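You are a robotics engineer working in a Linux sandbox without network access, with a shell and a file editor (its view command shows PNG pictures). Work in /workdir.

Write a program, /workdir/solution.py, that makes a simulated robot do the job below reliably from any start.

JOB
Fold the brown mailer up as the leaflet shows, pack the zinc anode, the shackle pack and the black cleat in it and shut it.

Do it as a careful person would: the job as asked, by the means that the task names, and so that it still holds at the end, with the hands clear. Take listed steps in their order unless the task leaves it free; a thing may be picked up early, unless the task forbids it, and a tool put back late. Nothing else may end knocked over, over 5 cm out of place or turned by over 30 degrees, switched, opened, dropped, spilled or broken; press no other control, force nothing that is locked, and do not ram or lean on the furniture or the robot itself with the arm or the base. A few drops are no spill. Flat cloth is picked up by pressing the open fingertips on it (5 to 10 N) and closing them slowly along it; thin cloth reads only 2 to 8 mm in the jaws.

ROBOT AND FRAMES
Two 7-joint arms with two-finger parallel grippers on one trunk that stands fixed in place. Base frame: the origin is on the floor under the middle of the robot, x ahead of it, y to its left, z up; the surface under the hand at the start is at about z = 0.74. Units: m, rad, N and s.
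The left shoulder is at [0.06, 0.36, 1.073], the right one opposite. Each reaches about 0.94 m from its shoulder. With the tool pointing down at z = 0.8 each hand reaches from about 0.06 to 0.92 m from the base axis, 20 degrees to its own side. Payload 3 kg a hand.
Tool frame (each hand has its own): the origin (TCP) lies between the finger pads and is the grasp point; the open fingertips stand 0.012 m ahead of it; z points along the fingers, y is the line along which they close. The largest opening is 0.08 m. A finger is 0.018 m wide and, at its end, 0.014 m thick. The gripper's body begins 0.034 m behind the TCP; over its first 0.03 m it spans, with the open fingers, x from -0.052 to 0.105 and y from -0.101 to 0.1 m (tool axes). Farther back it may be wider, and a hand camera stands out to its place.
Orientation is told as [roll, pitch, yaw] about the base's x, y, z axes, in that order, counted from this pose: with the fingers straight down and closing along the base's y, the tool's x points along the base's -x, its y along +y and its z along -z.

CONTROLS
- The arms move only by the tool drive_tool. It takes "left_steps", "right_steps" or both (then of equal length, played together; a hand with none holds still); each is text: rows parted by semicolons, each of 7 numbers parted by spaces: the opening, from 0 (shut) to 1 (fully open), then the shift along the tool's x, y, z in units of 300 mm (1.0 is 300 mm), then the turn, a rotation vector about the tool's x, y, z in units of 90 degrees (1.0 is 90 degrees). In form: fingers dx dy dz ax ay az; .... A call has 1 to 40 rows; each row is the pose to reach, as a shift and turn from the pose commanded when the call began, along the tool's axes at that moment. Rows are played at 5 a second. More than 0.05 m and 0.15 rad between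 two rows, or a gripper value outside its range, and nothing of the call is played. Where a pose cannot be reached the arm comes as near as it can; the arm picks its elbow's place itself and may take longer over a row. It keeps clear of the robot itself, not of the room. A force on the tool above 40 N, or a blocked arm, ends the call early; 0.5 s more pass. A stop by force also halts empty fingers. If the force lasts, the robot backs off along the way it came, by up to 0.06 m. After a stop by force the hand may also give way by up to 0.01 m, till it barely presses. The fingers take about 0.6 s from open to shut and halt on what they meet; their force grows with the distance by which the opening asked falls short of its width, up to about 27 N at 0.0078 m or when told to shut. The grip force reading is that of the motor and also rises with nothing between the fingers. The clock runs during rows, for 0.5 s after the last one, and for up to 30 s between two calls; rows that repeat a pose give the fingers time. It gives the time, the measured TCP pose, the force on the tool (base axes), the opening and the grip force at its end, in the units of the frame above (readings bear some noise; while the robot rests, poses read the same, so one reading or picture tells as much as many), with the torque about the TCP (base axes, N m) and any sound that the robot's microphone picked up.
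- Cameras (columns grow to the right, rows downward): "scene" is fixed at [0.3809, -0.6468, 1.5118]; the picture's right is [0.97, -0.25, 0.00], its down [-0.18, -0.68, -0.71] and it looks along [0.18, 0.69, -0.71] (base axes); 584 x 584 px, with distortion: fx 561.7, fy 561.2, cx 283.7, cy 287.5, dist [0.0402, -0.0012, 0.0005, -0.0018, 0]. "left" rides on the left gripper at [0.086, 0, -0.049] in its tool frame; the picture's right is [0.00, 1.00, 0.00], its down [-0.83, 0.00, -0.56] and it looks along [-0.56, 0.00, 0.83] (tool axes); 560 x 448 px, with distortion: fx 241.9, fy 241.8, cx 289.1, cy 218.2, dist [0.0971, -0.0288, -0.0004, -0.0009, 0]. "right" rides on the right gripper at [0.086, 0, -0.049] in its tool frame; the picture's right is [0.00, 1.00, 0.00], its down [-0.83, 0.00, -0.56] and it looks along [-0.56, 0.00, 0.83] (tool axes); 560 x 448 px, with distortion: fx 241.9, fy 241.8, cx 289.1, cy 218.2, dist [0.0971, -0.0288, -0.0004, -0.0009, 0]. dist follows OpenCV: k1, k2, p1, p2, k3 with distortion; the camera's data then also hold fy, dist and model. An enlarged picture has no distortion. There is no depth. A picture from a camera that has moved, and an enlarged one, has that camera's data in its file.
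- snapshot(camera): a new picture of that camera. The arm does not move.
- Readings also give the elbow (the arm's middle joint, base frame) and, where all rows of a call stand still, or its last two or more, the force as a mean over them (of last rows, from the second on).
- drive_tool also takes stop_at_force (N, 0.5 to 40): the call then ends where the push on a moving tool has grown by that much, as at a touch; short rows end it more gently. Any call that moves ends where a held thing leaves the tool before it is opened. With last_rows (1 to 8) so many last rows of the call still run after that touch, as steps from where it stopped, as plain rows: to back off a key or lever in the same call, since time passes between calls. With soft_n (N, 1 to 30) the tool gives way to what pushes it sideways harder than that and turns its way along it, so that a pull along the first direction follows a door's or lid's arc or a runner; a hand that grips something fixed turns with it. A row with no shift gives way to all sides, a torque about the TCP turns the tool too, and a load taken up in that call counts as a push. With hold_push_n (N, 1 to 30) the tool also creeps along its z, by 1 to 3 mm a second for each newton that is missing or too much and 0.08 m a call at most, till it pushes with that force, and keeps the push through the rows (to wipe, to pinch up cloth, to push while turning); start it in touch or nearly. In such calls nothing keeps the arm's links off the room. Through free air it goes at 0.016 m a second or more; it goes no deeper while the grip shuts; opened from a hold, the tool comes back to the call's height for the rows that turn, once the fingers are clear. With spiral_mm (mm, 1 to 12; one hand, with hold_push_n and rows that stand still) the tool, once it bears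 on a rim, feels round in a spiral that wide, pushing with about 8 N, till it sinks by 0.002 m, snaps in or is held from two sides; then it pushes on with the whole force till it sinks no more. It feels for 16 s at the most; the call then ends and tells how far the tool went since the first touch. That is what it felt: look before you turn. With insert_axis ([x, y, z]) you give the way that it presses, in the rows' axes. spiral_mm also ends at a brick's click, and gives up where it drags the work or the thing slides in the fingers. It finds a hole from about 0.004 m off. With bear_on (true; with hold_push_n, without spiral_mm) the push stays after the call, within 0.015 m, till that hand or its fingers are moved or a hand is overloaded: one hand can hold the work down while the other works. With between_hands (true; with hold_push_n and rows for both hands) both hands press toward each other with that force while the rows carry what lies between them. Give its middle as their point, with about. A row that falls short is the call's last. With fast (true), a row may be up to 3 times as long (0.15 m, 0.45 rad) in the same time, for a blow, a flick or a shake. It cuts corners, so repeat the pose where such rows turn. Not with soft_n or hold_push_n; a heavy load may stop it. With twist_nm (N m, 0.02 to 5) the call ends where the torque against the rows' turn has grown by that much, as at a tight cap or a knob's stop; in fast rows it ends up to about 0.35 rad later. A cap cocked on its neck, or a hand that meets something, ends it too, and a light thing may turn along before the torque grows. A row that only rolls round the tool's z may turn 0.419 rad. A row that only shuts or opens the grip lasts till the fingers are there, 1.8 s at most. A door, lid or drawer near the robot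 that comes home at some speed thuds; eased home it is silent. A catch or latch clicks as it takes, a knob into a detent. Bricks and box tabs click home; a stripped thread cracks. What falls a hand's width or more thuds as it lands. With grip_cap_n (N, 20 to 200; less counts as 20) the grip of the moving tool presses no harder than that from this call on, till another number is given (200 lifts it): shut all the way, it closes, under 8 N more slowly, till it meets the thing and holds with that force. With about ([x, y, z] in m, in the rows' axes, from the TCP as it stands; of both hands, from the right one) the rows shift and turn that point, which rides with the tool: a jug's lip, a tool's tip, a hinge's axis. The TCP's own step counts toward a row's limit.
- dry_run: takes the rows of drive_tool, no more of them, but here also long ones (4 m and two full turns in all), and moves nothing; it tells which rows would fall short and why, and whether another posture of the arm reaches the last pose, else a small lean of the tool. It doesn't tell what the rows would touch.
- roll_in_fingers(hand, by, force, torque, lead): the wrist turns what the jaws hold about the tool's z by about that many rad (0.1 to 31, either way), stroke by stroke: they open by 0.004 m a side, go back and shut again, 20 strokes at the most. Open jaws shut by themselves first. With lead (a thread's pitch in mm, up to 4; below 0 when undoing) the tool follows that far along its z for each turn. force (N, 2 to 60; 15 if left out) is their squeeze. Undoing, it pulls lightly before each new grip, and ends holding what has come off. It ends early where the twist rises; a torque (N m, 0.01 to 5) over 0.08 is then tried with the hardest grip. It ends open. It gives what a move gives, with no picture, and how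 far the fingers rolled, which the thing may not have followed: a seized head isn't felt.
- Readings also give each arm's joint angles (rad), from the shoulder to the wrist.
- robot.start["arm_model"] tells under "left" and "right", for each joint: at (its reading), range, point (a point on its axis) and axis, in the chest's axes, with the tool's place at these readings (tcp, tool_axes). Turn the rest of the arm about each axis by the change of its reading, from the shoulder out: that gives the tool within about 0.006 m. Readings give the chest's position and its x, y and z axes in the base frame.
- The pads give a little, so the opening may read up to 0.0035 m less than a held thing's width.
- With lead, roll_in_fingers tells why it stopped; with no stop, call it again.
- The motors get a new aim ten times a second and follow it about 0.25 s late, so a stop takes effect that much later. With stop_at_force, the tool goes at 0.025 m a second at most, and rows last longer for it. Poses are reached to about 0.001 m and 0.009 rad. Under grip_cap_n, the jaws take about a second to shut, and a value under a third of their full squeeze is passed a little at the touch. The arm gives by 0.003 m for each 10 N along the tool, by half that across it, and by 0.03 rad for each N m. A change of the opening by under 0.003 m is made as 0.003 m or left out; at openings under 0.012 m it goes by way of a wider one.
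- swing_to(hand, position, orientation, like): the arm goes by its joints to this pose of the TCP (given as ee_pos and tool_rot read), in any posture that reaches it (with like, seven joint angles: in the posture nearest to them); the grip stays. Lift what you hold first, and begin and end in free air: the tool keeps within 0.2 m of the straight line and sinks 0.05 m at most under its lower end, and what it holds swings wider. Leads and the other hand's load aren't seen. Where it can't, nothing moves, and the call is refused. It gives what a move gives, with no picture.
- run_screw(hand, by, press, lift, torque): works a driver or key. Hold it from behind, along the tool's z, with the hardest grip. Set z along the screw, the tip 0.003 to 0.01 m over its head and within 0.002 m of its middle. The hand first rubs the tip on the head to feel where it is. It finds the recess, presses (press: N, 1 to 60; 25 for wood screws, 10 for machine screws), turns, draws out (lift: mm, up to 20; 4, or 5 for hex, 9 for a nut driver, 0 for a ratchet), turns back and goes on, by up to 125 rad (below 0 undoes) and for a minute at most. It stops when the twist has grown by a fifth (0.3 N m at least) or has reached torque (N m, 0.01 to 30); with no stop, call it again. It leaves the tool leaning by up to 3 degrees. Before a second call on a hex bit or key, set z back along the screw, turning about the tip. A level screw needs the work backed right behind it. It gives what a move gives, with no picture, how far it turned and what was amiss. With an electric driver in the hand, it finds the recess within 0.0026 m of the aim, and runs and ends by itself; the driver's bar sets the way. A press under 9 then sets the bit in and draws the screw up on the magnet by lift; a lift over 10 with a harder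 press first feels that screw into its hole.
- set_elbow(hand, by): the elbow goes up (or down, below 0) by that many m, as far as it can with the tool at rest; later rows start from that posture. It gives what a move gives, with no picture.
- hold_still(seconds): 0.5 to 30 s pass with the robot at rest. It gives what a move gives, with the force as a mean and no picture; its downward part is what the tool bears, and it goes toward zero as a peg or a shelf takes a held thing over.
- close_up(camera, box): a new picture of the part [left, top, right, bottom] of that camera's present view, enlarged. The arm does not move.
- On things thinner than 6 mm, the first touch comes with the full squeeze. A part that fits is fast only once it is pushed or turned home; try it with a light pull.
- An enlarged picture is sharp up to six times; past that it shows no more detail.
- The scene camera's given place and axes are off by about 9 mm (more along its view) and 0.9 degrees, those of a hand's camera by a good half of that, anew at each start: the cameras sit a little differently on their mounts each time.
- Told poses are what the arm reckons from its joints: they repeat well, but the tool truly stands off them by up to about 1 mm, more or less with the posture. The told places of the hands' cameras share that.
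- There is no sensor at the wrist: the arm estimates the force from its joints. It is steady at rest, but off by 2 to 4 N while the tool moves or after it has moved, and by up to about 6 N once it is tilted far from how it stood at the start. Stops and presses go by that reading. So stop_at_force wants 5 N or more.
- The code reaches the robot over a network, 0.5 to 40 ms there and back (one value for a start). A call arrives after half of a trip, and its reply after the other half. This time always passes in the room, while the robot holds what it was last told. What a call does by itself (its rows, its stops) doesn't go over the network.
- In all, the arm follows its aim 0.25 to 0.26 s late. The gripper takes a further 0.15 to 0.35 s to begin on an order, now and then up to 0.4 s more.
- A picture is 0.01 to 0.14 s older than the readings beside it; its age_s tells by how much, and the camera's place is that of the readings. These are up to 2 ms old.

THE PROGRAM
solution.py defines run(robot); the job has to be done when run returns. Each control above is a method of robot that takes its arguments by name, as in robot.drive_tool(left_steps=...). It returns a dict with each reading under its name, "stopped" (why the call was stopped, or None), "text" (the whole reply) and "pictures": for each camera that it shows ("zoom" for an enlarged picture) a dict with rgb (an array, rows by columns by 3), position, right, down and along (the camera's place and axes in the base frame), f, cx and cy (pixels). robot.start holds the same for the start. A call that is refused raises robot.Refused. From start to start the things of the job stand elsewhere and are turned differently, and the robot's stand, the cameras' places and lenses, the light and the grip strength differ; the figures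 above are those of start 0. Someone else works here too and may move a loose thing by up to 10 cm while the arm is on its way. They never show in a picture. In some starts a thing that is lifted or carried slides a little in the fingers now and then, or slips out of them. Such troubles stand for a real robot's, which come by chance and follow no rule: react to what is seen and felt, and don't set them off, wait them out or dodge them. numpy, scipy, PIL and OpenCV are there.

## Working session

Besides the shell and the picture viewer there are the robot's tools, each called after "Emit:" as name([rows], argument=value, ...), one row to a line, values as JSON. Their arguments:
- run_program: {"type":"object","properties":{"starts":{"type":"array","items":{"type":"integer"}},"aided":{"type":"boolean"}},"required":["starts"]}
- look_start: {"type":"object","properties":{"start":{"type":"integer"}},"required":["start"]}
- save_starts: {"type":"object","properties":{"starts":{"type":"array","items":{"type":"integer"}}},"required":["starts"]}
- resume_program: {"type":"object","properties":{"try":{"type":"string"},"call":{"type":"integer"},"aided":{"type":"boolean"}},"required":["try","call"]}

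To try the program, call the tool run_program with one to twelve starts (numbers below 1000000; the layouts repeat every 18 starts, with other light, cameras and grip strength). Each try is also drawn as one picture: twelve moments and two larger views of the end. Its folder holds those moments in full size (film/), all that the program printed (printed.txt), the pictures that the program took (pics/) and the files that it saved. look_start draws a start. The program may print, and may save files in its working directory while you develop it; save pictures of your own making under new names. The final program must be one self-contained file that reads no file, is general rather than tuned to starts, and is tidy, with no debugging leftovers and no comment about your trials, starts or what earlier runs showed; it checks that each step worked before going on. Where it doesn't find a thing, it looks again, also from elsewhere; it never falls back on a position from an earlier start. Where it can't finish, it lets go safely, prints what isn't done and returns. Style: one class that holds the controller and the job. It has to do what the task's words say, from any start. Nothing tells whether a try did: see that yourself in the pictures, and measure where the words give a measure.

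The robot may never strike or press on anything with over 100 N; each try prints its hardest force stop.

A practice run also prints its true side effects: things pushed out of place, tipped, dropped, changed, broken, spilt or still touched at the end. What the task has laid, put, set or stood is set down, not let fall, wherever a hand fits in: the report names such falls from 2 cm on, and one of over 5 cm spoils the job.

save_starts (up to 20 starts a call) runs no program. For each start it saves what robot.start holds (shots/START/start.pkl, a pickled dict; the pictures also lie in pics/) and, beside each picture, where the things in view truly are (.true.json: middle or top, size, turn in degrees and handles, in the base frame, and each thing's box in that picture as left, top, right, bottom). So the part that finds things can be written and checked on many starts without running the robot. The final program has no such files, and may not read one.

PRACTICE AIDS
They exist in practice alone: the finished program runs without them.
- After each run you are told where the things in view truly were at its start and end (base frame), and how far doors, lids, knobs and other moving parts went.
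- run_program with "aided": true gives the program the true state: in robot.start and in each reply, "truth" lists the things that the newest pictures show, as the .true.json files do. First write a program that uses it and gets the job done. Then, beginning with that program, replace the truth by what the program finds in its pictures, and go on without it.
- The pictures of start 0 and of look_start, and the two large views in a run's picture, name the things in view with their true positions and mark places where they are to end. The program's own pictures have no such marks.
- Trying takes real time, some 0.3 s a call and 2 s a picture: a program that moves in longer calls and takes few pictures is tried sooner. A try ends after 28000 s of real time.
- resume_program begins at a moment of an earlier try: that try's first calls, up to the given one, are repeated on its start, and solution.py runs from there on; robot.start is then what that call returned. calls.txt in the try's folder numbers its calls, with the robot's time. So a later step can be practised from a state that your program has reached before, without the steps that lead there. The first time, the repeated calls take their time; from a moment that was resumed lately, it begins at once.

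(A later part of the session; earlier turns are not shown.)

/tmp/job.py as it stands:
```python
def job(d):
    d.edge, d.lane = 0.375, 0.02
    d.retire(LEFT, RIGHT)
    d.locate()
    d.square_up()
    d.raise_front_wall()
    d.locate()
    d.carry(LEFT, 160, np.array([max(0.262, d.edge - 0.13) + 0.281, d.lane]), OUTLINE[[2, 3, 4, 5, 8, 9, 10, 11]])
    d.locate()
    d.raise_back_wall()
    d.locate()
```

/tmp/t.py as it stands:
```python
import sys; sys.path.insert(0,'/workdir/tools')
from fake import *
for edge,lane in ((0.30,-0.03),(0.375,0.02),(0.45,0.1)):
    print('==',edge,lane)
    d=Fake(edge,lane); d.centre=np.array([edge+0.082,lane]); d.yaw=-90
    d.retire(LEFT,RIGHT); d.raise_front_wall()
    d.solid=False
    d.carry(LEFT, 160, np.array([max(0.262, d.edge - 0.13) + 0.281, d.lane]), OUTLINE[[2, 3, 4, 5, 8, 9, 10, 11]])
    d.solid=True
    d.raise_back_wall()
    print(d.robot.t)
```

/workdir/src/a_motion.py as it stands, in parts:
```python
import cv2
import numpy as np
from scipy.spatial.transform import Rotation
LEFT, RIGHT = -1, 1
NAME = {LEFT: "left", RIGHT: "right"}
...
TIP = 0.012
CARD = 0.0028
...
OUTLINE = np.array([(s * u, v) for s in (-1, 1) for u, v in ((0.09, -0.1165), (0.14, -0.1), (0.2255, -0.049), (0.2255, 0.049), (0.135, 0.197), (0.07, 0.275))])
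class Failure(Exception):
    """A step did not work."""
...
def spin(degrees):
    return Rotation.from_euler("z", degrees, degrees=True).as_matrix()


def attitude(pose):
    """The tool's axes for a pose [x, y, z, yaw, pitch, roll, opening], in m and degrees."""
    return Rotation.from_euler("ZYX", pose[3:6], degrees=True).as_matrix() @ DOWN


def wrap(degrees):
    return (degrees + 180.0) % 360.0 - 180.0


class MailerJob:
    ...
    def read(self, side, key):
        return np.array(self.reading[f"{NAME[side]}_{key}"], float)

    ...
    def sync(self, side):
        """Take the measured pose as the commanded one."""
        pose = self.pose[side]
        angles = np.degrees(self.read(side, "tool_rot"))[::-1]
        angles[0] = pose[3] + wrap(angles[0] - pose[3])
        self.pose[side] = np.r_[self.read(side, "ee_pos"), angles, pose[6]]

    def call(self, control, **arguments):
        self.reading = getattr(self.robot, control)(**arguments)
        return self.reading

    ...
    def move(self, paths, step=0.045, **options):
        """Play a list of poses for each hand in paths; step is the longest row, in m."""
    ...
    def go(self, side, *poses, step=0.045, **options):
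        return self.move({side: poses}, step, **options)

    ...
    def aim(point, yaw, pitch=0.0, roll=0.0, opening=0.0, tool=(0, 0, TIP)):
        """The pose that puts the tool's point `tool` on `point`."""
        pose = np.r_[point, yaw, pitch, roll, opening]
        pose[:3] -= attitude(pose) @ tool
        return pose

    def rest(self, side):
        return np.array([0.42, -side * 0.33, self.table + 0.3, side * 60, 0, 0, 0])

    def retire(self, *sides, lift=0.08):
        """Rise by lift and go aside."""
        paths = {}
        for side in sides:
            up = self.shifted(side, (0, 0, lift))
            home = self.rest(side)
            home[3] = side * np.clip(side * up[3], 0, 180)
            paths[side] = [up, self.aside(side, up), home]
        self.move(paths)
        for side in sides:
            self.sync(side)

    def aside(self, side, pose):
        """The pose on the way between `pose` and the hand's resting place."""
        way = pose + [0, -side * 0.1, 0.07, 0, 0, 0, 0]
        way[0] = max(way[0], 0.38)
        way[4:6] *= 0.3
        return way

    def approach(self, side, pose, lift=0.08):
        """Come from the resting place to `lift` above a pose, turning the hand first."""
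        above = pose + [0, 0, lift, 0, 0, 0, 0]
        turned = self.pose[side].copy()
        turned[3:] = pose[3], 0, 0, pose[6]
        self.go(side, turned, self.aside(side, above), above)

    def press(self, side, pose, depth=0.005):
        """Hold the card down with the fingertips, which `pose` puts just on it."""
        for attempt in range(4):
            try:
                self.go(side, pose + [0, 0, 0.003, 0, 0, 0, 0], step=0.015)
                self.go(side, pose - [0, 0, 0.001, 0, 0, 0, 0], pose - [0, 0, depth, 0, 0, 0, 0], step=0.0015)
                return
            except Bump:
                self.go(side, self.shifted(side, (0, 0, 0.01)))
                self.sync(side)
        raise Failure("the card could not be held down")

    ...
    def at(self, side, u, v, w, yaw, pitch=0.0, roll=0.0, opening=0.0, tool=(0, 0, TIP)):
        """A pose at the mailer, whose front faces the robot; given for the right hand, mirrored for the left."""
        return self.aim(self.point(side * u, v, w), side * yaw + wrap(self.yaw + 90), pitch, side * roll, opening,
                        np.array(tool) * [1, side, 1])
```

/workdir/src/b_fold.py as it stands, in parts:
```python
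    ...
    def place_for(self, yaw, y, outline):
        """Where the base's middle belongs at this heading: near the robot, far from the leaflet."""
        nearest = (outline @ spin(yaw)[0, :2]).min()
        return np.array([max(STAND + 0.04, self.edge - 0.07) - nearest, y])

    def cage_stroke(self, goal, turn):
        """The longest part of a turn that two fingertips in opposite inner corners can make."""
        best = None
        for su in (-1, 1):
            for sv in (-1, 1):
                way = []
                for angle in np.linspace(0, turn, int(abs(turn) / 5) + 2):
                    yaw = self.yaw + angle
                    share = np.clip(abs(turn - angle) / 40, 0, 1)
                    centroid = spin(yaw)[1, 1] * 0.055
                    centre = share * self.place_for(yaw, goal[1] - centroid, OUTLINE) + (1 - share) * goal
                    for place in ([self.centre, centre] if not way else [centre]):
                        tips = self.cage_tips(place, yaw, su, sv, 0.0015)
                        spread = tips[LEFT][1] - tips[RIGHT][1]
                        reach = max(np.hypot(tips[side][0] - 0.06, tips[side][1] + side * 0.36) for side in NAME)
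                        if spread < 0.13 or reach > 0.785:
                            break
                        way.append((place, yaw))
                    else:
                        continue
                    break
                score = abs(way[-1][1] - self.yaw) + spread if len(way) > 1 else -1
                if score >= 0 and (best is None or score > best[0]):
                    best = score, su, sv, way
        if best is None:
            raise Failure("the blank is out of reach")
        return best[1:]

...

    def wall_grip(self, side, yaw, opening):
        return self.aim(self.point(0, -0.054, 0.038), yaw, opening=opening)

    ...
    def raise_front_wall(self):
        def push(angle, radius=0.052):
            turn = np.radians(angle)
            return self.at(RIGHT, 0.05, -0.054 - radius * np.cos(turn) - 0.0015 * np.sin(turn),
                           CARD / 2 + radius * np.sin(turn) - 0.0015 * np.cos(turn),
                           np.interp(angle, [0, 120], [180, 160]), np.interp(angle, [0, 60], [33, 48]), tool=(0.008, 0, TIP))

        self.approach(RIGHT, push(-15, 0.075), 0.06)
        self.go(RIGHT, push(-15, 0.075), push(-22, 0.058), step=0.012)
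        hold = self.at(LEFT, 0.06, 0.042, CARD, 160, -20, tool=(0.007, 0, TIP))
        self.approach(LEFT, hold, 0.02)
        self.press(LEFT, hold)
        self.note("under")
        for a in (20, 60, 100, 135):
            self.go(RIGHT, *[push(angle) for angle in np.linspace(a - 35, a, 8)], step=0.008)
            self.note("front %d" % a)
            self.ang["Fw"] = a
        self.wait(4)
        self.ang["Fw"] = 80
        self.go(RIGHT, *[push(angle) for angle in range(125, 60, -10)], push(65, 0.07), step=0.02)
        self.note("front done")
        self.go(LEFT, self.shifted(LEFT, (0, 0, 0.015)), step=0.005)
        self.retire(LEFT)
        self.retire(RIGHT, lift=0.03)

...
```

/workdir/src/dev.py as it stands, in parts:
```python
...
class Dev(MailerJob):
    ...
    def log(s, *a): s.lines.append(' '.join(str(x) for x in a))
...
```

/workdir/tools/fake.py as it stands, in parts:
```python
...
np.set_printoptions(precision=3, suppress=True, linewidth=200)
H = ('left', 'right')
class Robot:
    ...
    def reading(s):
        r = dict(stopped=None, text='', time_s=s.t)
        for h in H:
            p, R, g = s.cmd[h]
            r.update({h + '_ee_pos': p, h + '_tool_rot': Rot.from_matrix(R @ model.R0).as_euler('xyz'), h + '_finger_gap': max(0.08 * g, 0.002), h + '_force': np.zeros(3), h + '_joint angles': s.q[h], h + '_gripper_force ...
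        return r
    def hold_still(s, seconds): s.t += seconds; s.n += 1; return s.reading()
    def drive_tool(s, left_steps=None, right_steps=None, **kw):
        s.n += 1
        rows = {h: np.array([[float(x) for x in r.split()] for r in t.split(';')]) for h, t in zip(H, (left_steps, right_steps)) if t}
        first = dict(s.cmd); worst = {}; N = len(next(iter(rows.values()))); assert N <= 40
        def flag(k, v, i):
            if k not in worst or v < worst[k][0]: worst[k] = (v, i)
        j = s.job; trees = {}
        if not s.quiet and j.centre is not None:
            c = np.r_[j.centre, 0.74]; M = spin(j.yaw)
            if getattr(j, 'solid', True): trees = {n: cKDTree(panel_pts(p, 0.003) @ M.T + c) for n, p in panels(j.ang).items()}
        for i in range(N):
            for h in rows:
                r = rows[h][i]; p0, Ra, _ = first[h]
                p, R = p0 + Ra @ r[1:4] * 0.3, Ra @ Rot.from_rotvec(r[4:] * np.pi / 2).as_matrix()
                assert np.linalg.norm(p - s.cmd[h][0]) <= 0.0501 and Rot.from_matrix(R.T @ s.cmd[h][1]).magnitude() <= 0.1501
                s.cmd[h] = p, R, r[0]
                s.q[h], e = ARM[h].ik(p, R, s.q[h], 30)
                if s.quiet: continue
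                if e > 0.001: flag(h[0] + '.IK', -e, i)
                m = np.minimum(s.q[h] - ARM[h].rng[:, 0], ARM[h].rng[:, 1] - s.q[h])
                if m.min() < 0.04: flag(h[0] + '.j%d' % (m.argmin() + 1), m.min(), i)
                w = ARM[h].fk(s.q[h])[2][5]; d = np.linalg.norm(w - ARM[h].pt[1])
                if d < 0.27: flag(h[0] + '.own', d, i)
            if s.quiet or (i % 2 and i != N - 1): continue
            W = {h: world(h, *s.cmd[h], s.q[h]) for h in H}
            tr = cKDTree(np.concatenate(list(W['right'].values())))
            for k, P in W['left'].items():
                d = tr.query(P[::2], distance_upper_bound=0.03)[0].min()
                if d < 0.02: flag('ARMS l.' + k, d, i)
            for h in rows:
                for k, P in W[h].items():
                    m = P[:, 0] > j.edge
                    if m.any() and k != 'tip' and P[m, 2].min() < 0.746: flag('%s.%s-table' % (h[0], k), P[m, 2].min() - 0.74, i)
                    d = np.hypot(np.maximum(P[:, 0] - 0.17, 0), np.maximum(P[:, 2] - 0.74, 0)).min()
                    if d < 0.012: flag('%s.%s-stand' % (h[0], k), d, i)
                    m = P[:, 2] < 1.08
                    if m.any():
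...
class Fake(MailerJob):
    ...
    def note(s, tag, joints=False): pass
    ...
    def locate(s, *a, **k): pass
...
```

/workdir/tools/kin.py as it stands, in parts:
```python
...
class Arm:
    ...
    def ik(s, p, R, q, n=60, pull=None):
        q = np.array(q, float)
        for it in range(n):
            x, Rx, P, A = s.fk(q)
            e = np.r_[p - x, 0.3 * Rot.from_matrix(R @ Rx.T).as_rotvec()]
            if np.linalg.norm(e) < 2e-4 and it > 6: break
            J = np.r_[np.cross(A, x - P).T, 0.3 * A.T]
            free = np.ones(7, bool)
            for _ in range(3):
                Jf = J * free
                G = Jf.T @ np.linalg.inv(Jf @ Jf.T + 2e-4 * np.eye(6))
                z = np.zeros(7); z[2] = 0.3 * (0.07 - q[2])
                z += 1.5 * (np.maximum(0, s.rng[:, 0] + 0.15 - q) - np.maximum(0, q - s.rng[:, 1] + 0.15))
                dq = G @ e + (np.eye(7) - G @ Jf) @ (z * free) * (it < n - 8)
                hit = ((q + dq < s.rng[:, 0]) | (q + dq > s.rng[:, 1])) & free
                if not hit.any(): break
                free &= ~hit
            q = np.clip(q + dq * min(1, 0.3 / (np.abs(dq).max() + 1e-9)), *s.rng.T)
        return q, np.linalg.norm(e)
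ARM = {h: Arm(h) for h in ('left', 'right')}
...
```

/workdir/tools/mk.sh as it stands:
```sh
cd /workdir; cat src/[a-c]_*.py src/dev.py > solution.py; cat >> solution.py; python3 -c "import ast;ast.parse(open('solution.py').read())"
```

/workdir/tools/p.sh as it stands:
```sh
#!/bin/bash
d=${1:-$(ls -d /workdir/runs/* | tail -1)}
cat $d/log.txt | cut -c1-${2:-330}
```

```bash
cd /workdir && python3 - <<'E'
s=open('/workdir/src/a_motion.py').read()
s=s.replace('''        self.move(paths)
        for side in sides:
            self.sync(side)
''','''        self.move(paths)
''')
open('/workdir/src/a_motion.py','w').write(s)
s=open('/workdir/src/b_fold.py').read()
a=s.index('    def cage_stroke'); b=s.index('    def wall_grip')
s=s[:a]+'''    def hooks(self, centre, yaw, corner, flips, play, height):
        """Each hand with one fingertip on a side flap and the other just lower, in the corner between flap and ear."""
        poses = {}
        for side in NAME:
            su, sv = -side * np.array(corner)
            hook = sv * (-1) ** flips[side]
            point = np.r_[centre, self.table + CARD + height] + spin(yaw) @ [su * (0.149 + play), sv * (0.025 + play), 0]
            poses[side] = self.aim(point, yaw + 180 * flips[side], 0, -hook * 2.9, 0.03 / 0.08, (0, -hook * 0.015, TIP))
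        return poses

    def plan_stroke(self, goal, turn):
        """The longest part of a turn that the hands can make from two opposite corners."""
        way = [(self.centre, self.yaw)]
        for angle in np.linspace(0, turn, int(abs(turn) / 5) + 2):
            yaw = self.yaw + angle
            share = np.clip(abs(turn - angle) / 40, 0, 1)
            way.append((share * self.place_for(yaw, goal[1] - spin(yaw)[1, 1] * 0.055, OUTLINE) + (1 - share) * goal, yaw))
        best = 0, None
        for corner in ((1, 1), (1, -1), (-1, 1), (-1, -1)):
            count, spreads = 0, []
            for centre, yaw in way:
                tips = self.hooks(centre, yaw, corner, {LEFT: 0, RIGHT: 0}, 0, 0)
                spreads.append(tips[LEFT][1] - tips[RIGHT][1])
                if spreads[-1] < 0.14 or max(np.hypot(tips[side][0] - 0.06, tips[side][1] + side * 0.36) for side in NAME) > 0.785:
                    break
                count += 1
            if count > 1 and count + min(spreads) > best[0]:
                best = count + min(spreads), (corner, way[:count])
        if best[1] is None:
            raise Failure("the blank is out of reach")
        corner, way = best[1]
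        middle = (way[0][1] + way[-1][1]) / 2
        return corner, {side: int(round((side * 85 - middle) / 180)) for side in NAME}, way

    def square_up(self):
        """Slide the flat blank until its front wall faces the robot and overhangs the bench."""
        goal = np.array([self.edge + 0.082, self.lane])
        for attempt in range(6):
            turn = wrap(-90 - self.yaw)
            if abs(turn) < 4 and abs(self.centre[0] - goal[0]) < 0.006 and abs(self.centre[1] - goal[1]) < 0.03:
                return
            corner, flips, way = self.plan_stroke(goal, turn)
            self.approach(self.hooks(*way[0], corner, flips, 0.005, 0.01), 0)
            self.move(self.hooks(*way[0], corner, flips, 0.005, 0.002), step=0.004)
            self.move(self.hooks(*way[0], corner, flips, 0.005, -0.002), step=0.002)
            self.note("hooked")
            tips = [self.hooks(*place, corner, flips, 0.001, -0.002) for place in way]
            self.move({side: [tip[side] for tip in tips] for side in NAME}, step=0.014)
            self.centre, self.yaw = way[-1]
            self.note("slid")
            self.move(self.hooks(*way[-1], corner, flips, 0.001, 0.01), step=0.004)
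            self.retire(LEFT, RIGHT)
            self.locate()
        raise Failure("the blank could not be brought to the bench's edge")

'''+s[b:]
import re
s=re.sub(r'self\.approach\((LEFT|RIGHT|side), (.*?)(, 0\.\d+)?\)\n', lambda m:'self.approach({%s: %s}%s)\n'%(m[1],m[2],m[3] or ''), s)
open('/workdir/src/b_fold.py','w').write(s)
s=open('/workdir/src/a_motion.py').read()
a=s.index('    def approach(self'); b=s.index('    def press(self')
s=s[:a]+'''    def approach(self, poses, lift=0.08):
        """Come from the resting places to `lift` above these poses, turning the hands first."""
        paths = {}
        for side, pose in poses.items():
            above = pose + [0, 0, lift, 0, 0, 0, 0]
            paths[side] = [np.r_[self.pose[side][:3], pose[3], 0, 0, pose[6]], self.aside(side, above), above]
        self.move(paths)

'''+s[b:]
open('/workdir/src/a_motion.py','w').write(s)
E
grep -n "approach(" src/b_fold.py
cat > /tmp/t2.py <<'E'
import sys; sys.path.insert(0,'/workdir/tools')
from fake import *
L={0:(.576,.077,-167,.36),1:(.666,-.016,145,.45),3:(.503,-.053,-16,.30),5:(.52,-.03,15,.32),8:(.606,0,106,.35),9:(.566,.165,172,.35),14:(.685,.112,-164,.45),16:(.592,-.08,120,.41),17:(.481,-.01,155,.3)}
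for k,(x,y,yaw,edge) in L.items():
    d=Fake(edge,0.02); d.centre=np.array([x,y]); d.yaw=yaw; d.solid=False
    d.retire(LEFT,RIGHT); d.locate=lambda: print('  ->',d.centre,round(d.yaw))
    print('==',k); d.square_up()
E
python3 /tmp/t2.py
```

```text
51:            self.approach(self.hooks(*way[0], corner, flips, 0.005, 0.01), 0)
76:            self.approach({side: self.wall_grip(side, yaw, 0.6)})
105:        self.approach({RIGHT: push(-15, 0.075)}, 0.06)
108:        self.approach({LEFT: hold}, 0.02)
125:        self.approach({LEFT: hold}, 0.02)
134:        self.approach({RIGHT: push(-1, 0.236)}, 0.03)
== 0
#3 square_up>approach (16 rows): l.cam-leaflet -33@15
#4 square_up (2 rows): l.cam-leaflet -36@1
#5 square_up (2 rows): l.cam-leaflet -37@1
#6 square_up (34 rows): l.cam-leaflet -34@0
#8 square_up>retire (9 rows): l.own 265@4
  -> [0.442 0.02 ] -90
== 1
  -> [0.61  0.073] 164
  -> [0.61  0.073] 164
  -> [0.61  0.073] 164
  -> [0.61  0.073] 164
  -> [0.61  0.073] 164
  -> [0.61  0.073] 164Traceback (most recent call last):
  File "/tmp/t2.py", line 7, in <module>
    print('==',k); d.square_up()
                   ~~~~~~~~~~~^^
  File "<string>", line 236, in square_up
Failure: the blank could not be brought to the bench's edge
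```

```bash
cd /workdir && python3 - <<'E'
s=open('/workdir/src/b_fold.py').read()
a=s.index('        best = 0, None'); b=s.index('    def square_up')
s=s[:a]+'''        options = []
        for corner in ((1, 1), (1, -1), (-1, 1), (-1, -1)):
            for left, right in itertools.product(range(-3, 3), range(-2, 4)):
                flips, count, room = {LEFT: left, RIGHT: right}, 0, 1.0
                for place in way:
                    poses = self.hooks(*place, corner, flips, 0, 0)
                    spread = poses[LEFT][1] - poses[RIGHT][1]
                    if spread < 0.03 or not all(self.reaches(side, poses[side]) for side in NAME):
                        break
                    count, room = count + 1, min(room, spread)
                options.append((count + room, corner, flips, way[:count]))
        corner, flips, way = max(options, key=lambda option: option[0])[1:]
        if len(way) < 2:
            raise Failure("the blank is out of reach")
        return corner, flips, way

'''+s[b:]
open('/workdir/src/b_fold.py','w').write(s)
s=open('/workdir/src/a_motion.py').read()
s=s.replace("import cv2\n","import itertools\n\nimport cv2\n")
s=s.replace('''    def rest(self, side):''','''    def reaches(self, side, pose):
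        """Whether an upright hand gets to this pose and stays clear of the leaflet."""
        bearing = np.degrees(np.arctan2(pose[1] + side * 0.36, pose[0] - 0.06))
        farthest = (attitude(pose)[0, :2] @ [[0.112, 0, 0], [0, 0.103, -0.103]]).max() + pose[0]
        return (np.hypot(pose[0] - 0.06, pose[1] + side * 0.36) < 0.785 and farthest < self.edge + 0.425
                and -105 < side * (pose[3] - bearing) < 190)

    def rest(self, side):''')
open('/workdir/src/a_motion.py','w').write(s)
E
python3 /tmp/t2.py
```

```text
== 0
  -> [0.436 0.025] -104
#13 square_up>retire (9 rows): l.own 265@4
  -> [0.442 0.02 ] -90
== 1
  -> [0.611 0.074] 169
  -> [0.611 0.074] 169
  -> [0.611 0.074] 169
  -> [0.611 0.074] 169
  -> [0.611 0.074] 169
  -> [0.611 0.074] 169Traceback (most recent call last):
  File "/tmp/t2.py", line 7, in <module>
    print('==',k); d.square_up()
                   ~~~~~~~~~~~^^
  File "<string>", line 244, in square_up
Failure: the blank could not be brought to the bench's edge
```

```bash
cd /workdir && sed -i 's/if spread < 0.03 or/if spread < -0.02 or/' src/b_fold.py && python3 - <<'E'
s=open('/tmp/t2.py').read()
s=s.replace("d.square_up()","\n    try: d.square_up()\n    except Failure as e: print('FAIL',e)").replace("print('==',k); ","print('==',k)")
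open('/tmp/t2.py','w').write(s)
E
python3 /tmp/t2.py
```

```text
== 0
#2 square_up>approach (15 rows): l.body-leaflet 11@14, l.block-leaflet 2@14
#3 square_up (2 rows): l.body-leaflet 8@1, l.block-leaflet -0@1
#4 square_up (2 rows): l.body-leaflet 7@1, l.block-leaflet -2@1
#5 square_up (33 rows): l.body-leaflet 12@0, l.block-leaflet 3@0
#7 square_up>retire (16 rows): r.own 263@4
  -> [0.437 0.022] -100
#13 square_up>retire (9 rows): l.own 265@4
  -> [0.442 0.02 ] -90
== 1
  -> [0.611 0.074] 169
#9 square_up>approach (18 rows): l.cam-leaflet 1@17
#10 square_up (2 rows): l.cam-leaflet -2@1
#11 square_up (2 rows): l.cam-leaflet -4@1
#12 square_up (39 rows): l.cam-leaflet 1@0
  -> [0.532 0.02 ] 270
== 3
#7 square_up>retire (14 rows): l.own 253@4, r.own 261@4
  -> [0.377 0.011] -70
#8 square_up>approach (22 rows): l.own 249@18, r.own 255@18
#13 square_up>retire (9 rows): r.own 256@3
  -> [0.382 0.02 ] -90
== 5
#4 square_up (2 rows): r.block-leaflet 14@1
#7 square_up>retire (14 rows): l.own 259@4
  -> [0.396 0.011] -71
#8 square_up>approach (22 rows): l.own 257@18, r.own 269@17
#13 square_up>retire (9 rows): r.own 259@4
  -> [0.402 0.02 ] -90
== 8
  -> [0.51  0.073] 195
#14 square_up>retire (9 rows): l.own 256@4
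  -> [0.432 0.02 ] 270
== 9
#2 square_up>approach (15 rows): l.block-leaflet 4@14
#3 square_up (2 rows): l.block-leaflet 2@1
#4 square_up (2 rows): l.block-leaflet 0@1
#5 square_up (21 rows): l.block-leaflet 5@0
  -> [0.426 0.025] 255
#14 square_up>retire (9 rows): l.own 256@4
  -> [0.432 0.02 ] 270
== 14
#2 square_up>approach (17 rows): l.block-leaflet 10@16
#3 square_up (2 rows): l.block-leaflet 7@1, l.body-leaflet 14@1
#4 square_up (2 rows): l.body-leaflet 12@1, l.block-leaflet 6@1
#5 square_up (33 rows): l.block-leaflet 8@0
  -> [0.527 0.022] -100
  -> [0.532 0.02 ] -90
== 16
  -> [0.57  0.074] 188
#10 square_up (2 rows): l.cam-leaflet 13@1
#11 square_up (2 rows): l.cam-leaflet 11@1
#12 square_up (33 rows): l.cam-leaflet 15@0
  -> [0.492 0.02 ] 270
== 17
#3 square_up>approach (18 rows): l.own 268@12
  -> [0.46  0.072] 198
#14 square_up>retire (9 rows): l.own 238@2
  -> [0.382 0.02 ] 270
```

```bash
cd /workdir && python3 - <<'E'
s=open('/workdir/src/a_motion.py').read()
s=s.replace("def reaches(self, side, pose):","def reaches(self, side, pose, limit):").replace("clear of the leaflet.","short of x = limit.").replace("farthest < self.edge + 0.425","farthest < limit")
s=s.replace("way[0] = max(way[0], 0.38)","way[0] = max(way[0], 0.42)").replace("np.array([0.42, -side * 0.33, self.table + 0.3","np.array([0.44, -side * 0.33, self.table + 0.3")
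open('/workdir/src/a_motion.py','w').write(s)
s=open('/workdir/src/b_fold.py').read()
s=s.replace('''                    if spread < -0.02 or not all(self.reaches(side, poses[side]) for side in NAME):''','''                    limit = max(self.edge + 0.41, place[0][0] + (OUTLINE @ spin(place[1])[0, :2]).max() + 0.015)
                    if spread < -0.02 or not all(self.reaches(side, poses[side], limit) for side in NAME):''')
open('/workdir/src/b_fold.py','w').write(s)
E
sed -i 's/if d < 0.27: flag/if d < 0.255: flag/' tools/fake.py
python3 /tmp/t2.py | grep -v leaflet | tr '\n' ' '; bash tools/mk.sh < /tmp/job.py
```

```text
== 0   -> [0.442 0.02 ] -90 == 1   -> [0.611 0.074] 169   -> [0.527 0.022] 260   -> [0.532 0.02 ] 270 == 3   -> [0.382 0.02 ] -90 == 5   -> [0.396 0.011] -71   -> [0.402 0.02 ] -90 == 8   -> [0.51  0.073] 195   -> [0.432 0.02 ] 270 == 9   -> [0.426 0.025] 255   -> [0.432 0.02 ] 270 == 14   -> [0.532 0.02 ] -90 == 16   -> [0.57  0.074] 188   -> [0.487 0.022] 260   -> [0.492 0.02 ] 270 == 17   -> [0.46  0.072] 198 #14 square_up>retire (10 rows): l.own 244@1   -> [0.382 0.02 ] 270 
```

Emit:
run_program(starts=[16], aided=true)

```text
start 16: the program ran to its end; ended at 94 s after 39 calls; force stops 0; side effects: parcel front is still touched; picture: runs/031_start16/film.png
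truly, at the start (base frame, m): brown mailer middle [0.592, -0.08, 0.741], turned 120.0 degrees; zinc anode middle [0.696, 0.234, 0.748], turned -20.0 degrees; brown mailer inside top [0.589, -0.082, 0.743], turned 120.0 degrees; shackle pack middle [0.526, -0.354, 0.748], turned -173.0 degrees; black cleat middle [0.597, 0.279, 0.748], turned 119.0 degrees; brown mailer right front ear middle [0.608, 0.061, 0.741], turned to -0.0 degrees (shut 90.0, open 0.0); red pouring cup middle [0.755, 0.398, 0.77], turned -90.0 degrees; brown mailer right inner wall middle [0.496, 0.089, 0.741], turned to 0.0 degrees (shut 90.0, open 0.0); brown mailer right wall top middle [0.513, 0.059, 0.741], turned to 0.0 degrees (shut 90.0, open 0.0); brown mailer left outer wall middle [0.654, -0.188, 0.741], turned to -0.0 degrees (shut 90.0, open 0.0); brown mailer left wall top middle [0.671, -0.219, 0.741], turned to 0.0 degrees (shut 90.0, open 0.0); brown mailer left back ear middle [0.576, -0.22, 0.741], turned to 0.0 degrees (shut 90.0, open 0.0); wing nut middle [0.615, 0.43, 0.751], turned -90.0 degrees; brown mailer left inner wall middle [0.688, -0.248, 0.741], turned to 0.0 degrees (shut 90.0, open 0.0); wing nut middle [0.675, 0.43, 0.751], turned -75.0 degrees; brown mailer right outer wall middle [0.53, 0.029, 0.741], turned to -0.0 degrees (shut 90.0, open 0.0)
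truly, at the end (base frame, m): brown mailer middle [0.549, -0.001, 0.741], turned 45.0 degrees; zinc anode middle [0.696, 0.239, 0.748], turned -21.0 degrees; brown mailer inside top [0.547, 0.002, 0.743], turned 45.0 degrees; shackle pack middle [0.526, -0.354, 0.748], turned -173.0 degrees; black cleat middle [0.59, 0.288, 0.748], turned 103.0 degrees; brown mailer front wall middle [0.588, -0.039, 0.773], turned to 89.5 degrees (shut 90.0, open 0.0); brown mailer right front ear middle [0.668, 0.042, 0.772], turned to -0.0 degrees (shut 90.0, open 0.0); brown mailer left front ear middle [0.508, -0.12, 0.772], turned to 0.3 degrees (shut 90.0, open 0.0); brown mailer right outer wall middle [0.637, 0.088, 0.742], turned to 0.1 degrees (shut 90.0, open 0.0); brown mailer left outer wall middle [0.462, -0.09, 0.742], turned to 0.0 degrees (shut 90.0, open 0.0); brown mailer back wall middle [0.488, 0.059, 0.742], turned to 0.0 degrees (shut 90.0, open 0.0); brown mailer right wall top middle [0.662, 0.113, 0.742], turned to 0.1 degrees (shut 90.0, open 0.0); brown mailer left wall top middle [0.437, -0.114, 0.742], turned to 0.2 degrees (shut 90.0, open 0.0); brown mailer right back ear middle [0.57, 0.139, 0.742], turned to 0.3 degrees (shut 90.0, open 0.0); brown mailer left back ear middle [0.41, -0.023, 0.742], turned to 0.7 degrees (shut 90.0, open 0.0); brown mailer right inner wall middle [0.686, 0.137, 0.742], turned to -0.1 degrees (shut 90.0, open 0.0)
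truly, parts that move: brown mailer right front ear turns from 90 (shut) to 0 (open) degrees: -0 at the start, -0 to -0 on the way, -0 at the end; brown mailer right inner wall turns from 90 (shut) to 0 (open) degrees: 0 at the start, -0.1 to 0.2 on the way, -0.1 at the end; brown mailer right wall top turns from 90 (shut) to 0 (open) degrees: 0 at the start, -0.5 to 0.2 on the way, 0.1 at the end; brown mailer left outer wall turns from 90 (shut) to 0 (open) degrees: -0 at the start, -0 to 2.2 on the way, 0 at the end; brown mailer left wall top turns from 90 (shut) to 0 (open) degrees: 0 at the start, 0 to 0.5 on the way, 0.2 at the end; brown mailer left back ear turns from 90 (shut) to 0 (open) degrees: 0 at the start, 0 to 0.9 on the way, 0.7 at the end; brown mailer left inner wall turns from 90 (shut) to 0 (open) degrees: 0 at the start, 0 to 0.1 on the way, 0 at the end; brown mailer right outer wall turns from 90 (shut) to 0 (open) degrees: -0 at the start, -4.4 to 0.7 on the way, 0.1 at the end
```

```bash
cd /workdir && bash tools/p.sh
```

```text
#2 located t3  |  | l(-1 1 1) r(-2 -1 -0)
#5 hooked t9  | d(0 0 1) 0 t0 | l(-2 2 5) r(-3 -0 8)
#6 slid t17 Row=-4 | d(-2 0 2) -0 t1 | l(-0 4 4) r(-2 -3 6)
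#9 located t22  | d(-0 -0 1) -0 t0 | l(-0 1 0) r(-1 1 -1)
#13 hooked t32 Row=-4 | d(0 0 2) 0 t1 | l(-2 1 4) r(-2 -1 4)
#14 slid t38  | d(-0 -2 0) -2 t0 | l(1 3 7) r(-6 -5 8)
#17 located t42  | d(2 -4 1) -1 t0 | l(-1 1 1) r(-0 1 -2)
#22 under t57  | d(0 0 0) 0 t0 | l(-5 5 18) r(-3 -1 -2)
#23 front 20 t59 Bw=7 Fw=7 | d(-0 2 7) 0 t7 | l(-3 4 19) r(-5 -2 -3)
#24 front 60 t62 Bw=9 Fw=32 Low=2 | d(1 6 9) 1 t9 | l(1 3 18) r(-11 -6 -1)
#25 front 100 t64 Bw=8 Fw=74 Low=2 | d(4 12 8) 5 t8 | l(7 0 17) r(-8 -4 -2)
#26 front 135 t66 Bw=3 Fw=119 | d(6 15 4) 8 t3 | l(8 -0 14) r(-8 -4 -1)
#28 front done t72 Fw=68 | d(6 14 0) 8 t0 | l(3 2 15) r(-1 -0 -2)
#32 located t79  | d(6 13 1) 8 t0 | l(-1 1 1) r(-1 1 -1)
#36 !!  ['left hand out of reach, approached as far as the arm can: row 34 (row 34: joint 1, 7 at its end (1 is at the shoulder); short by 0.011 m and 0.087 rad)'] 
FAILED a pose is out of reach
#39 end t94 Fw=90 | d(-16 1 0) -17 t0 | l(0 -0 6) r(-1 1 -1) [ 2.9 -1.3 -1.9  1.6 -1.3  1.2  2.1] [ 0.2 -0.5 -0.1  2.6 -0.1  1.  -2.8]
```

```bash
cd /workdir && python3 - <<'E'
s=open('/workdir/src/b_fold.py').read()
s=s.replace("self.at(LEFT, 0.06, 0.042, CARD, 160, -20, tool","self.at(LEFT, 0.035, 0.018, CARD, 180, -20, 0, 0.9, tool")
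open('/workdir/src/b_fold.py','w').write(s)
E
python3 /tmp/t.py | grep -v 'body-tuck\|body-lid\|body-Llidwg'; sed -n '/def wall_grip/,/# Walls/p' src/b_fold.py | head -5; cat runs/031_start16/calls.txt | tail -9
```

```text
== 0.3 -0.03
#4 raise_front_wall (7 rows): r.block-stand 2@4
#11 raise_front_wall (8 rows): ARMS l.wrist 8@7, ARMS l.fore 9@7
#12 raise_front_wall (8 rows): ARMS l.wrist 2@4, ARMS l.fore 1@7, ARMS l.block 1@7, r.body-Fw -1@7, ARMS l.body 20@7
#14 raise_front_wall (8 rows): ARMS l.block 5@0, ARMS l.wrist 4@0, ARMS l.fore 2@0, r.body-Fw -1@2
#34 raise_back_wall>press (2 rows): l.body-leaflet 12@1
#35 raise_back_wall>press (6 rows): l.body-leaflet 9@5
#37 raise_back_wall (7 rows): r.block-stand 10@2
#50 raise_back_wall (3 rows): l.body-leaflet 11@0
115.70000000000005
== 0.375 0.02
#9 raise_front_wall (9 rows): ARMS l.wrist 17@2
#11 raise_front_wall (8 rows): ARMS l.fore 5@7, ARMS l.wrist 10@7
#12 raise_front_wall (8 rows): ARMS l.wrist 2@6, ARMS l.fore 2@6, ARMS l.block 1@7, r.body-Fw -1@7, ARMS l.body 20@7
#14 raise_front_wall (8 rows): ARMS l.block 5@0, ARMS l.wrist 2@0, ARMS l.fore 2@0, r.body-Fw -1@2
#37 raise_back_wall (7 rows): r.block-stand 10@2
114.90000000000003
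== 0.45 0.1
#9 raise_front_wall (9 rows): ARMS l.wrist 19@0
#11 raise_front_wall (8 rows): ARMS l.wrist 8@7, ARMS l.fore 8@7
#12 raise_front_wall (8 rows): ARMS l.wrist 3@7, ARMS l.fore 1@4, ARMS l.block 1@7, r.body-Fw -1@7, ARMS l.body 20@7
#14 raise_front_wall (8 rows): ARMS l.block 5@0, ARMS l.wrist 6@0, ARMS l.fore 2@0, r.body-Fw -1@2
114.40000000000005
    def wall_grip(self, side, yaw, opening):
        return self.aim(self.point(0, -0.054, 0.038), yaw, opening=opening)

    def carry(self, side, turn, goal, outline):
        """Turn the mailer on the bench by its standing front wall, taking a new grip where the wrist runs out."""
31 79.0 s drive_tool
32 79.0 s snapshot
33 83.3 s drive_tool
34 85.4 s drive_tool
35 86.9 s drive_tool
36 94.2 s drive_tool
37 94.2 s snapshot
38 94.3 s snapshot
39 94.3 s snapshot
```

```bash
cd /workdir && cat > /tmp/e1.py <<'E'
def job(d):
    J = lambda t: d.log(t, d.pose[LEFT][:4].round(2), d.read(LEFT, 'joint angles').round(2), d.read(LEFT, 'elbow').round(2))
    d.retire(LEFT, RIGHT); J('rest')
    for rep in range(2):
        d.approach({LEFT: d.aim([0.45, 0.02, 0.82], -180, -20)}); J('hold')
        d.retire(LEFT); J('rest')
        d.approach({LEFT: d.aim([0.45, 0.02, 0.82], -82)}); J('app')
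        try:
            for k in range(1, 9):
                d.go(LEFT, d.aim([0.45 + 0.02 * k, 0.02 - 0.008 * k, 0.85], -82 + 20 * k), step=0.016); J('c')
        except Bump: J('bump')
        d.retire(LEFT); J('rest')
E
bash tools/mk.sh < /tmp/e1.py
```

```text
(no output)
```

Emit:
run_program(starts=[16], aided=true)

```text
start 16: the program ran to its end; ended at 62 s after 27 calls; force stops 0; side effects: none; picture: runs/032_start16/film.png
truly, at the start (base frame, m): brown mailer middle [0.592, -0.08, 0.741], turned 120.0 degrees; zinc anode middle [0.696, 0.234, 0.748], turned -20.0 degrees; brown mailer inside top [0.589, -0.082, 0.743], turned 120.0 degrees; shackle pack middle [0.526, -0.354, 0.748], turned -173.0 degrees; black cleat middle [0.597, 0.279, 0.748], turned 119.0 degrees; brown mailer right front ear middle [0.608, 0.061, 0.741], turned to -0.0 degrees (shut 90.0, open 0.0); red pouring cup middle [0.755, 0.398, 0.77], turned -90.0 degrees; brown mailer right inner wall middle [0.496, 0.089, 0.741], turned to 0.0 degrees (shut 90.0, open 0.0); brown mailer right wall top middle [0.513, 0.059, 0.741], turned to 0.0 degrees (shut 90.0, open 0.0); brown mailer left outer wall middle [0.654, -0.188, 0.741], turned to -0.0 degrees (shut 90.0, open 0.0); brown mailer left wall top middle [0.671, -0.219, 0.741], turned to 0.0 degrees (shut 90.0, open 0.0); brown mailer left back ear middle [0.576, -0.22, 0.741], turned to 0.0 degrees (shut 90.0, open 0.0); wing nut middle [0.615, 0.43, 0.751], turned -90.0 degrees; brown mailer left inner wall middle [0.688, -0.248, 0.741], turned to 0.0 degrees (shut 90.0, open 0.0); wing nut middle [0.675, 0.43, 0.751], turned -75.0 degrees; brown mailer right outer wall middle [0.53,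 0.029, 0.741], turned to -0.0 degrees (shut 90.0, open 0.0)
truly, at the end (base frame, m): brown mailer middle [0.592, -0.08, 0.741], turned 120.0 degrees; zinc anode middle [0.696, 0.234, 0.748], turned -20.0 degrees; brown mailer inside top [0.589, -0.082, 0.743], turned 120.0 degrees; shackle pack middle [0.526, -0.354, 0.748], turned -173.0 degrees; black cleat middle [0.597, 0.279, 0.748], turned 119.0 degrees; brown mailer left lid wing middle [0.497, -0.255, 0.741], turned to 0.0 degrees (shut 90.0, open 0.0); brown mailer tuck flap middle [0.375, -0.204, 0.741], turned to -0.0 degrees (shut 90.0, open 0.0); green fin core middle [0.524, 0.459, 0.749], turned -90.0 degrees; brown mailer lid middle [0.445, -0.164, 0.741], turned to -0.0 degrees (shut 90.0, open 0.0); brown mailer left back ear middle [0.576, -0.22, 0.741], turned to 0.0 degrees (shut 90.0, open 0.0); wing nut middle [0.615, 0.43, 0.751], turned -90.0 degrees; brown mailer back wall middle [0.518, -0.122, 0.741], turned to -0.0 degrees (shut 90.0, open 0.0); brown mailer right inner wall middle [0.496, 0.089, 0.741], turned to 0.0 degrees (shut 90.0, open 0.0); wing nut middle [0.675, 0.43, 0.751], turned -75.0 degrees; brass bush middle [0.61, 0.525, 0.749], turned -90.0 degrees; brown mailer left outer wall middle [0.654, -0.188, 0.741], turned to -0.0 degrees (shut 90.0, open 0.0)
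truly, parts that move: brown mailer right front ear turns from 90 (shut) to 0 (open) degrees: -0 at the start, -0 to -0 on the way, -0 at the end; brown mailer right inner wall turns from 90 (shut) to 0 (open) degrees: 0 at the start, 0 to 0 on the way, 0 at the end; brown mailer right wall top turns from 90 (shut) to 0 (open) degrees: 0 at the start, 0 to 0 on the way, 0 at the end; brown mailer left outer wall turns from 90 (shut) to 0 (open) degrees: -0 at the start, -0 to -0 on the way, -0 at the end; brown mailer left wall top turns from 90 (shut) to 0 (open) degrees: 0 at the start, 0 to 0 on the way, 0 at the end; brown mailer left back ear turns from 90 (shut) to 0 (open) degrees: 0 at the start, 0 to 0 on the way, 0 at the end; brown mailer left inner wall turns from 90 (shut) to 0 (open) degrees: 0 at the start, 0 to 0 on the way, 0 at the end; brown mailer right outer wall turns from 90 (shut) to 0 (open) degrees: -0 at the start, -0 to -0 on the way, -0 at the end
```

```bash
cd /workdir && bash tools/p.sh "" 200
```

```text
rest [0.44 0.33 1.04 0.  ] [ 0.07 -0.48  0.01  2.64  0.    0.98  0.07] [-0.01  0.36  1.39]
hold [   0.45    0.02    0.91 -180.  ] [ 0.98  0.3  -0.34  2.09  0.34  1.08 -2.72] [0.18 0.24 1.35]
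rest [   0.44    0.33    1.04 -180.  ] [ 0.66 -0.56 -0.56  2.62 -0.34  1.04 -2.79] [0.   0.46 1.38]
app [  0.45   0.02   0.91 -82.  ] [ 0.61  0.15  0.1   2.33 -0.03  0.66 -0.69] [0.16 0.28 1.37]
c [  0.47   0.01   0.86 -62.  ] [ 0.65  0.31  0.05  2.27 -0.03  0.57 -0.36] [0.2  0.25 1.35]
c [  0.49   0.     0.86 -42.  ] [ 0.73  0.35 -0.04  2.19  0.03  0.6  -0.06] [0.2  0.24 1.34]
c [  0.51  -0.     0.86 -22.  ] [ 0.78  0.4  -0.1   2.12  0.06  0.63  0.25] [0.21 0.23 1.33]
c [ 0.53 -0.01  0.86 -2.  ] [ 0.82  0.45 -0.15  2.03  0.11  0.66  0.56] [0.21 0.21 1.32]
c [ 0.55 -0.02  0.86 18.  ] [ 0.86  0.51 -0.21  1.95  0.16  0.7   0.87] [0.22 0.2  1.31]
c [ 0.57 -0.03  0.86 38.  ] [ 0.89  0.57 -0.26  1.86  0.21  0.74  1.18] [0.22 0.19 1.3 ]
c [ 0.59 -0.04  0.86 58.  ] [ 0.92  0.63 -0.32  1.76  0.26  0.79  1.49] [0.23 0.18 1.28]
c [ 0.61 -0.04  0.86 78.  ] [ 0.95  0.7  -0.37  1.66  0.32  0.85  1.81] [0.24 0.16 1.26]
rest [0.44 0.33 1.04 0.  ] [ 0.79 -0.61 -0.68  2.62 -0.42  1.06  0.42] [0.01 0.49 1.37]
hold [   0.45    0.02    0.91 -180.  ] [ 2.6  -0.89 -1.81  2.06 -0.66  1.22 -2.  ] [0.32 0.43 1.26]
rest [   0.44    0.33    1.04 -180.  ] [ 1.35 -1.12 -1.08  2.55 -0.93  1.45 -2.31] [0.07 0.64 1.25]
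app [  0.45   0.02   0.91 -82.  ] [ 1.73  0.29 -1.01  2.32  0.38  0.7  -0.99] [0.11 0.22 1.36]
c [  0.47   0.01   0.86 -62.  ] [ 1.62  0.5  -0.9   2.23  0.64  0.68 -0.81] [0.11 0.16 1.32]
c [  0.49   0.     0.86 -42.  ] [ 1.6   0.58 -0.91  2.15  0.69  0.74 -0.5 ] [0.12 0.14 1.31]
c [  0.51  -0.     0.86 -22.  ] [ 1.61  0.67 -0.96  2.07  0.77  0.81 -0.21] [0.12 0.12 1.29]
c [ 0.53 -0.01  0.86 -2.  ] [ 1.58  0.74 -0.97  1.98  0.82  0.87  0.12] [0.13 0.11 1.27]
c [ 0.55 -0.02  0.86 18.  ] [ 1.56  0.84 -1.01  1.89  0.88  0.95  0.44] [0.13 0.1  1.25]
c [ 0.57 -0.03  0.86 38.  ] [ 1.53  0.9  -1.02  1.8   0.92  0.99  0.78] [0.14 0.09 1.23]
c [ 0.59 -0.04  0.86 58.  ] [ 1.49  0.98 -1.05  1.71  0.97  1.06  1.13] [0.15 0.08 1.21]
c [ 0.61 -0.04  0.86 78.  ] [ 1.45  1.05 -1.07  1.6   1.01  1.13  1.48] [0.17 0.08 1.2 ]
rest [0.44 0.33 1.04 0.  ] [ 2.39  0.67 -2.36  2.61  0.52  1.1  -0.34] [-0.01  0.21  1.36]
```

```bash
cd /workdir && python3 - <<'E'
s=open('/workdir/src/a_motion.py').read()
a=s.index('    def approach(self'); b=s.index('    def press(self')
s=s[:a]+'''    def reset(self, side, yaw):
        """At the resting place, turn the hand toward this yaw and bring the elbow back up."""
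        pose = self.rest(side)
        pose[3], pose[6] = side * np.clip(side * yaw, -100, 195), self.pose[side][6]
        self.call("swing_to", hand=NAME[side], position=pose[:3].tolist(), orientation=[0, 0, np.radians(wrap(pose[3]))],
                  like=[0.08, -0.48, 0, 2.64, 0, 0.98, 0.08 - np.radians(side * pose[3])])
        self.pose[side] = pose

    def approach(self, poses, lift=0.08):
        """Come from the resting places to `lift` above these poses."""
        paths = {}
        for side, pose in poses.items():
            self.reset(side, pose[3])
            above = pose + [0, 0, lift, 0, 0, 0, 0]
            paths[side] = [self.aside(side, above), above]
        self.move(paths)

'''+s[b:]
open('/workdir/src/a_motion.py','w').write(s)
f=open('/workdir/tools/fake.py').read()
f=f.replace("    def drive_tool(s,","""    def swing_to(s, hand, position, orientation, like):
        R = Rot.from_euler('xyz', orientation).as_matrix() @ model.R0; s.n += 1; s.t += 2
        s.q[hand], e = ARM[hand].ik(np.array(position), R, like, 30, pull=0); assert e < 0.001
        s.cmd[hand] = np.array(position), R, s.cmd[hand][2]
        return s.reading()
    def drive_tool(s,""").replace("ARM[h].ik(p, R, s.q[h], 30)","ARM[h].ik(p, R, s.q[h], 30, pull=PULL)").replace("H = ('left', 'right')","H = ('left', 'right'); PULL = 0.0")
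f=f.replace("""            tr = cKDTree(np.concatenate(list(W['right'].values())))
""","""            tr = cKDTree(np.concatenate(list(W['right'].values()))); rn = [k for k, P in W['right'].items() for _ in P]
""").replace("""                d = tr.query(P[::2], distance_upper_bound=0.03)[0].min()
                if d < 0.02: flag('ARMS l.' + k, d, i)""","""                d, ix = tr.query(P[::2], distance_upper_bound=0.03)
                if d.min() < 0.015: flag('ARMS l.%s/r.%s' % (k, rn[ix[d.argmin()]]), d.min(), i)""")
open('/workdir/tools/fake.py','w').write(f)
k=open('/workdir/tools/kin.py').read()
k=k.replace("z[2] = 0.3 * (0.07 - q[2])","z[2] = (0.3 if pull is None else pull) * (0.07 - q[2])")
open('/workdir/tools/kin.py','w').write(k)
E
cat > /tmp/t3.py <<'E'
import sys; sys.path.insert(0,'/workdir/tools')
import fake
from fake import *
for pull in (0,0.003):
    fake.PULL=pull
    d=Fake(); d.robot.quiet=True
    J=lambda t: print(t,d.robot.q['left'].round(2))
    d.retire(LEFT,RIGHT); J('rest')
    d.reset=lambda side,yaw: d.go(side,np.r_[d.pose[side][:3],yaw,0,0,0])
    d.approach({LEFT: d.aim([0.45, 0.02, 0.82], -180, -20)}); J('hold')
    d.retire(LEFT); J('rest')
    d.approach({LEFT: d.aim([0.45, 0.02, 0.82], -82)}); J('app')
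    for k in range(1, 9): d.go(LEFT, d.aim([0.45 + 0.02 * k, 0.02 - 0.008 * k, 0.85], -82 + 20 * k), step=0.016)
    J('c'); d.retire(LEFT); J('rest')
E
python3 /tmp/t3.py
```

```text
rest [-0.   -0.48  0.08  2.64  0.04  0.98  0.04]
hold [ 0.9   0.29 -0.26  2.09  0.32  1.07 -2.7 ]
rest [ 0.62 -0.55 -0.52  2.63 -0.31  1.02 -2.82]
app [ 0.58  0.15  0.14  2.33 -0.03  0.66 -0.69]
c [ 0.93  0.69 -0.34  1.66  0.29  0.84  1.82]
rest [ 0.74 -0.59 -0.63  2.62 -0.39  1.05  0.39]
rest [-0.   -0.48  0.08  2.64  0.05  0.98  0.04]
hold [ 0.81  0.29 -0.16  2.09  0.29  1.07 -2.68]
rest [ 0.5  -0.52 -0.41  2.63 -0.24  1.01 -2.87]
app [ 0.42  0.16  0.29  2.33 -0.07  0.66 -0.66]
c [ 0.82  0.67 -0.21  1.67  0.18  0.82  1.89]
rest [ 0.55 -0.53 -0.45  2.63 -0.26  1.01  0.29]
```

```bash
cd /workdir && python3 - <<'E'
s=open('/workdir/src/b_fold.py').read()
s=s.replace("self.at(LEFT, 0.035, 0.018, CARD, 180, -20, 0, 0.9, tool=(0.007, 0, TIP))","self.at(LEFT, 0.035, 0.018, CARD, 0, 35, 0, 0.9, tool=(-0.007, 0, TIP))")
s=s.replace("[0, 120], [180, 160])","[0, 120], [180, 170])")
open('/workdir/src/b_fold.py','w').write(s)
E
python3 /tmp/t.py | grep -v 'body-tuck\|body-lid\|body-Llidwg'
```

```text
== 0.3 -0.03
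#4 raise_front_wall (7 rows): r.block-stand 2@4
#12 raise_front_wall (8 rows): ARMS l.cam/r.body 6@7, r.body-Fw -1@7
#14 raise_front_wall (8 rows): ARMS l.cam/r.body 9@0, r.body-Fw -1@0
#36 raise_back_wall>press (2 rows): l.body-leaflet 12@1
#37 raise_back_wall>press (6 rows): l.body-leaflet 9@5
#40 raise_back_wall (7 rows): r.block-stand 10@2
#53 raise_back_wall (3 rows): l.body-leaflet 11@0
110.80000000000003
== 0.375 0.02
#12 raise_front_wall (8 rows): ARMS l.cam/r.body 6@7, r.body-Fw -1@7
#14 raise_front_wall (8 rows): ARMS l.cam/r.body 9@0, r.body-Fw -1@0
#40 raise_back_wall (7 rows): r.block-stand 10@2
109.80000000000001
== 0.45 0.1
#12 raise_front_wall (8 rows): ARMS l.cam/r.body 6@7, r.body-Fw -1@7
#14 raise_front_wall (8 rows): ARMS l.cam/r.body 9@0, r.body-Fw -1@0
109.30000000000003
```

```bash
cd /workdir && sed -i 's/self.at(LEFT, 0.035, 0.018, CARD, 0, 35, 0, 0.9/self.at(LEFT, 0.035, 0.02, CARD, 0, 41, 0, 0.9/' src/b_fold.py && sed -i 's/d.edge, d.lane = 0.375, 0.02/d.edge, d.lane = 0.41, 0.0/' /tmp/job.py && bash tools/mk.sh < /tmp/job.py
```

```text
(no output)
```

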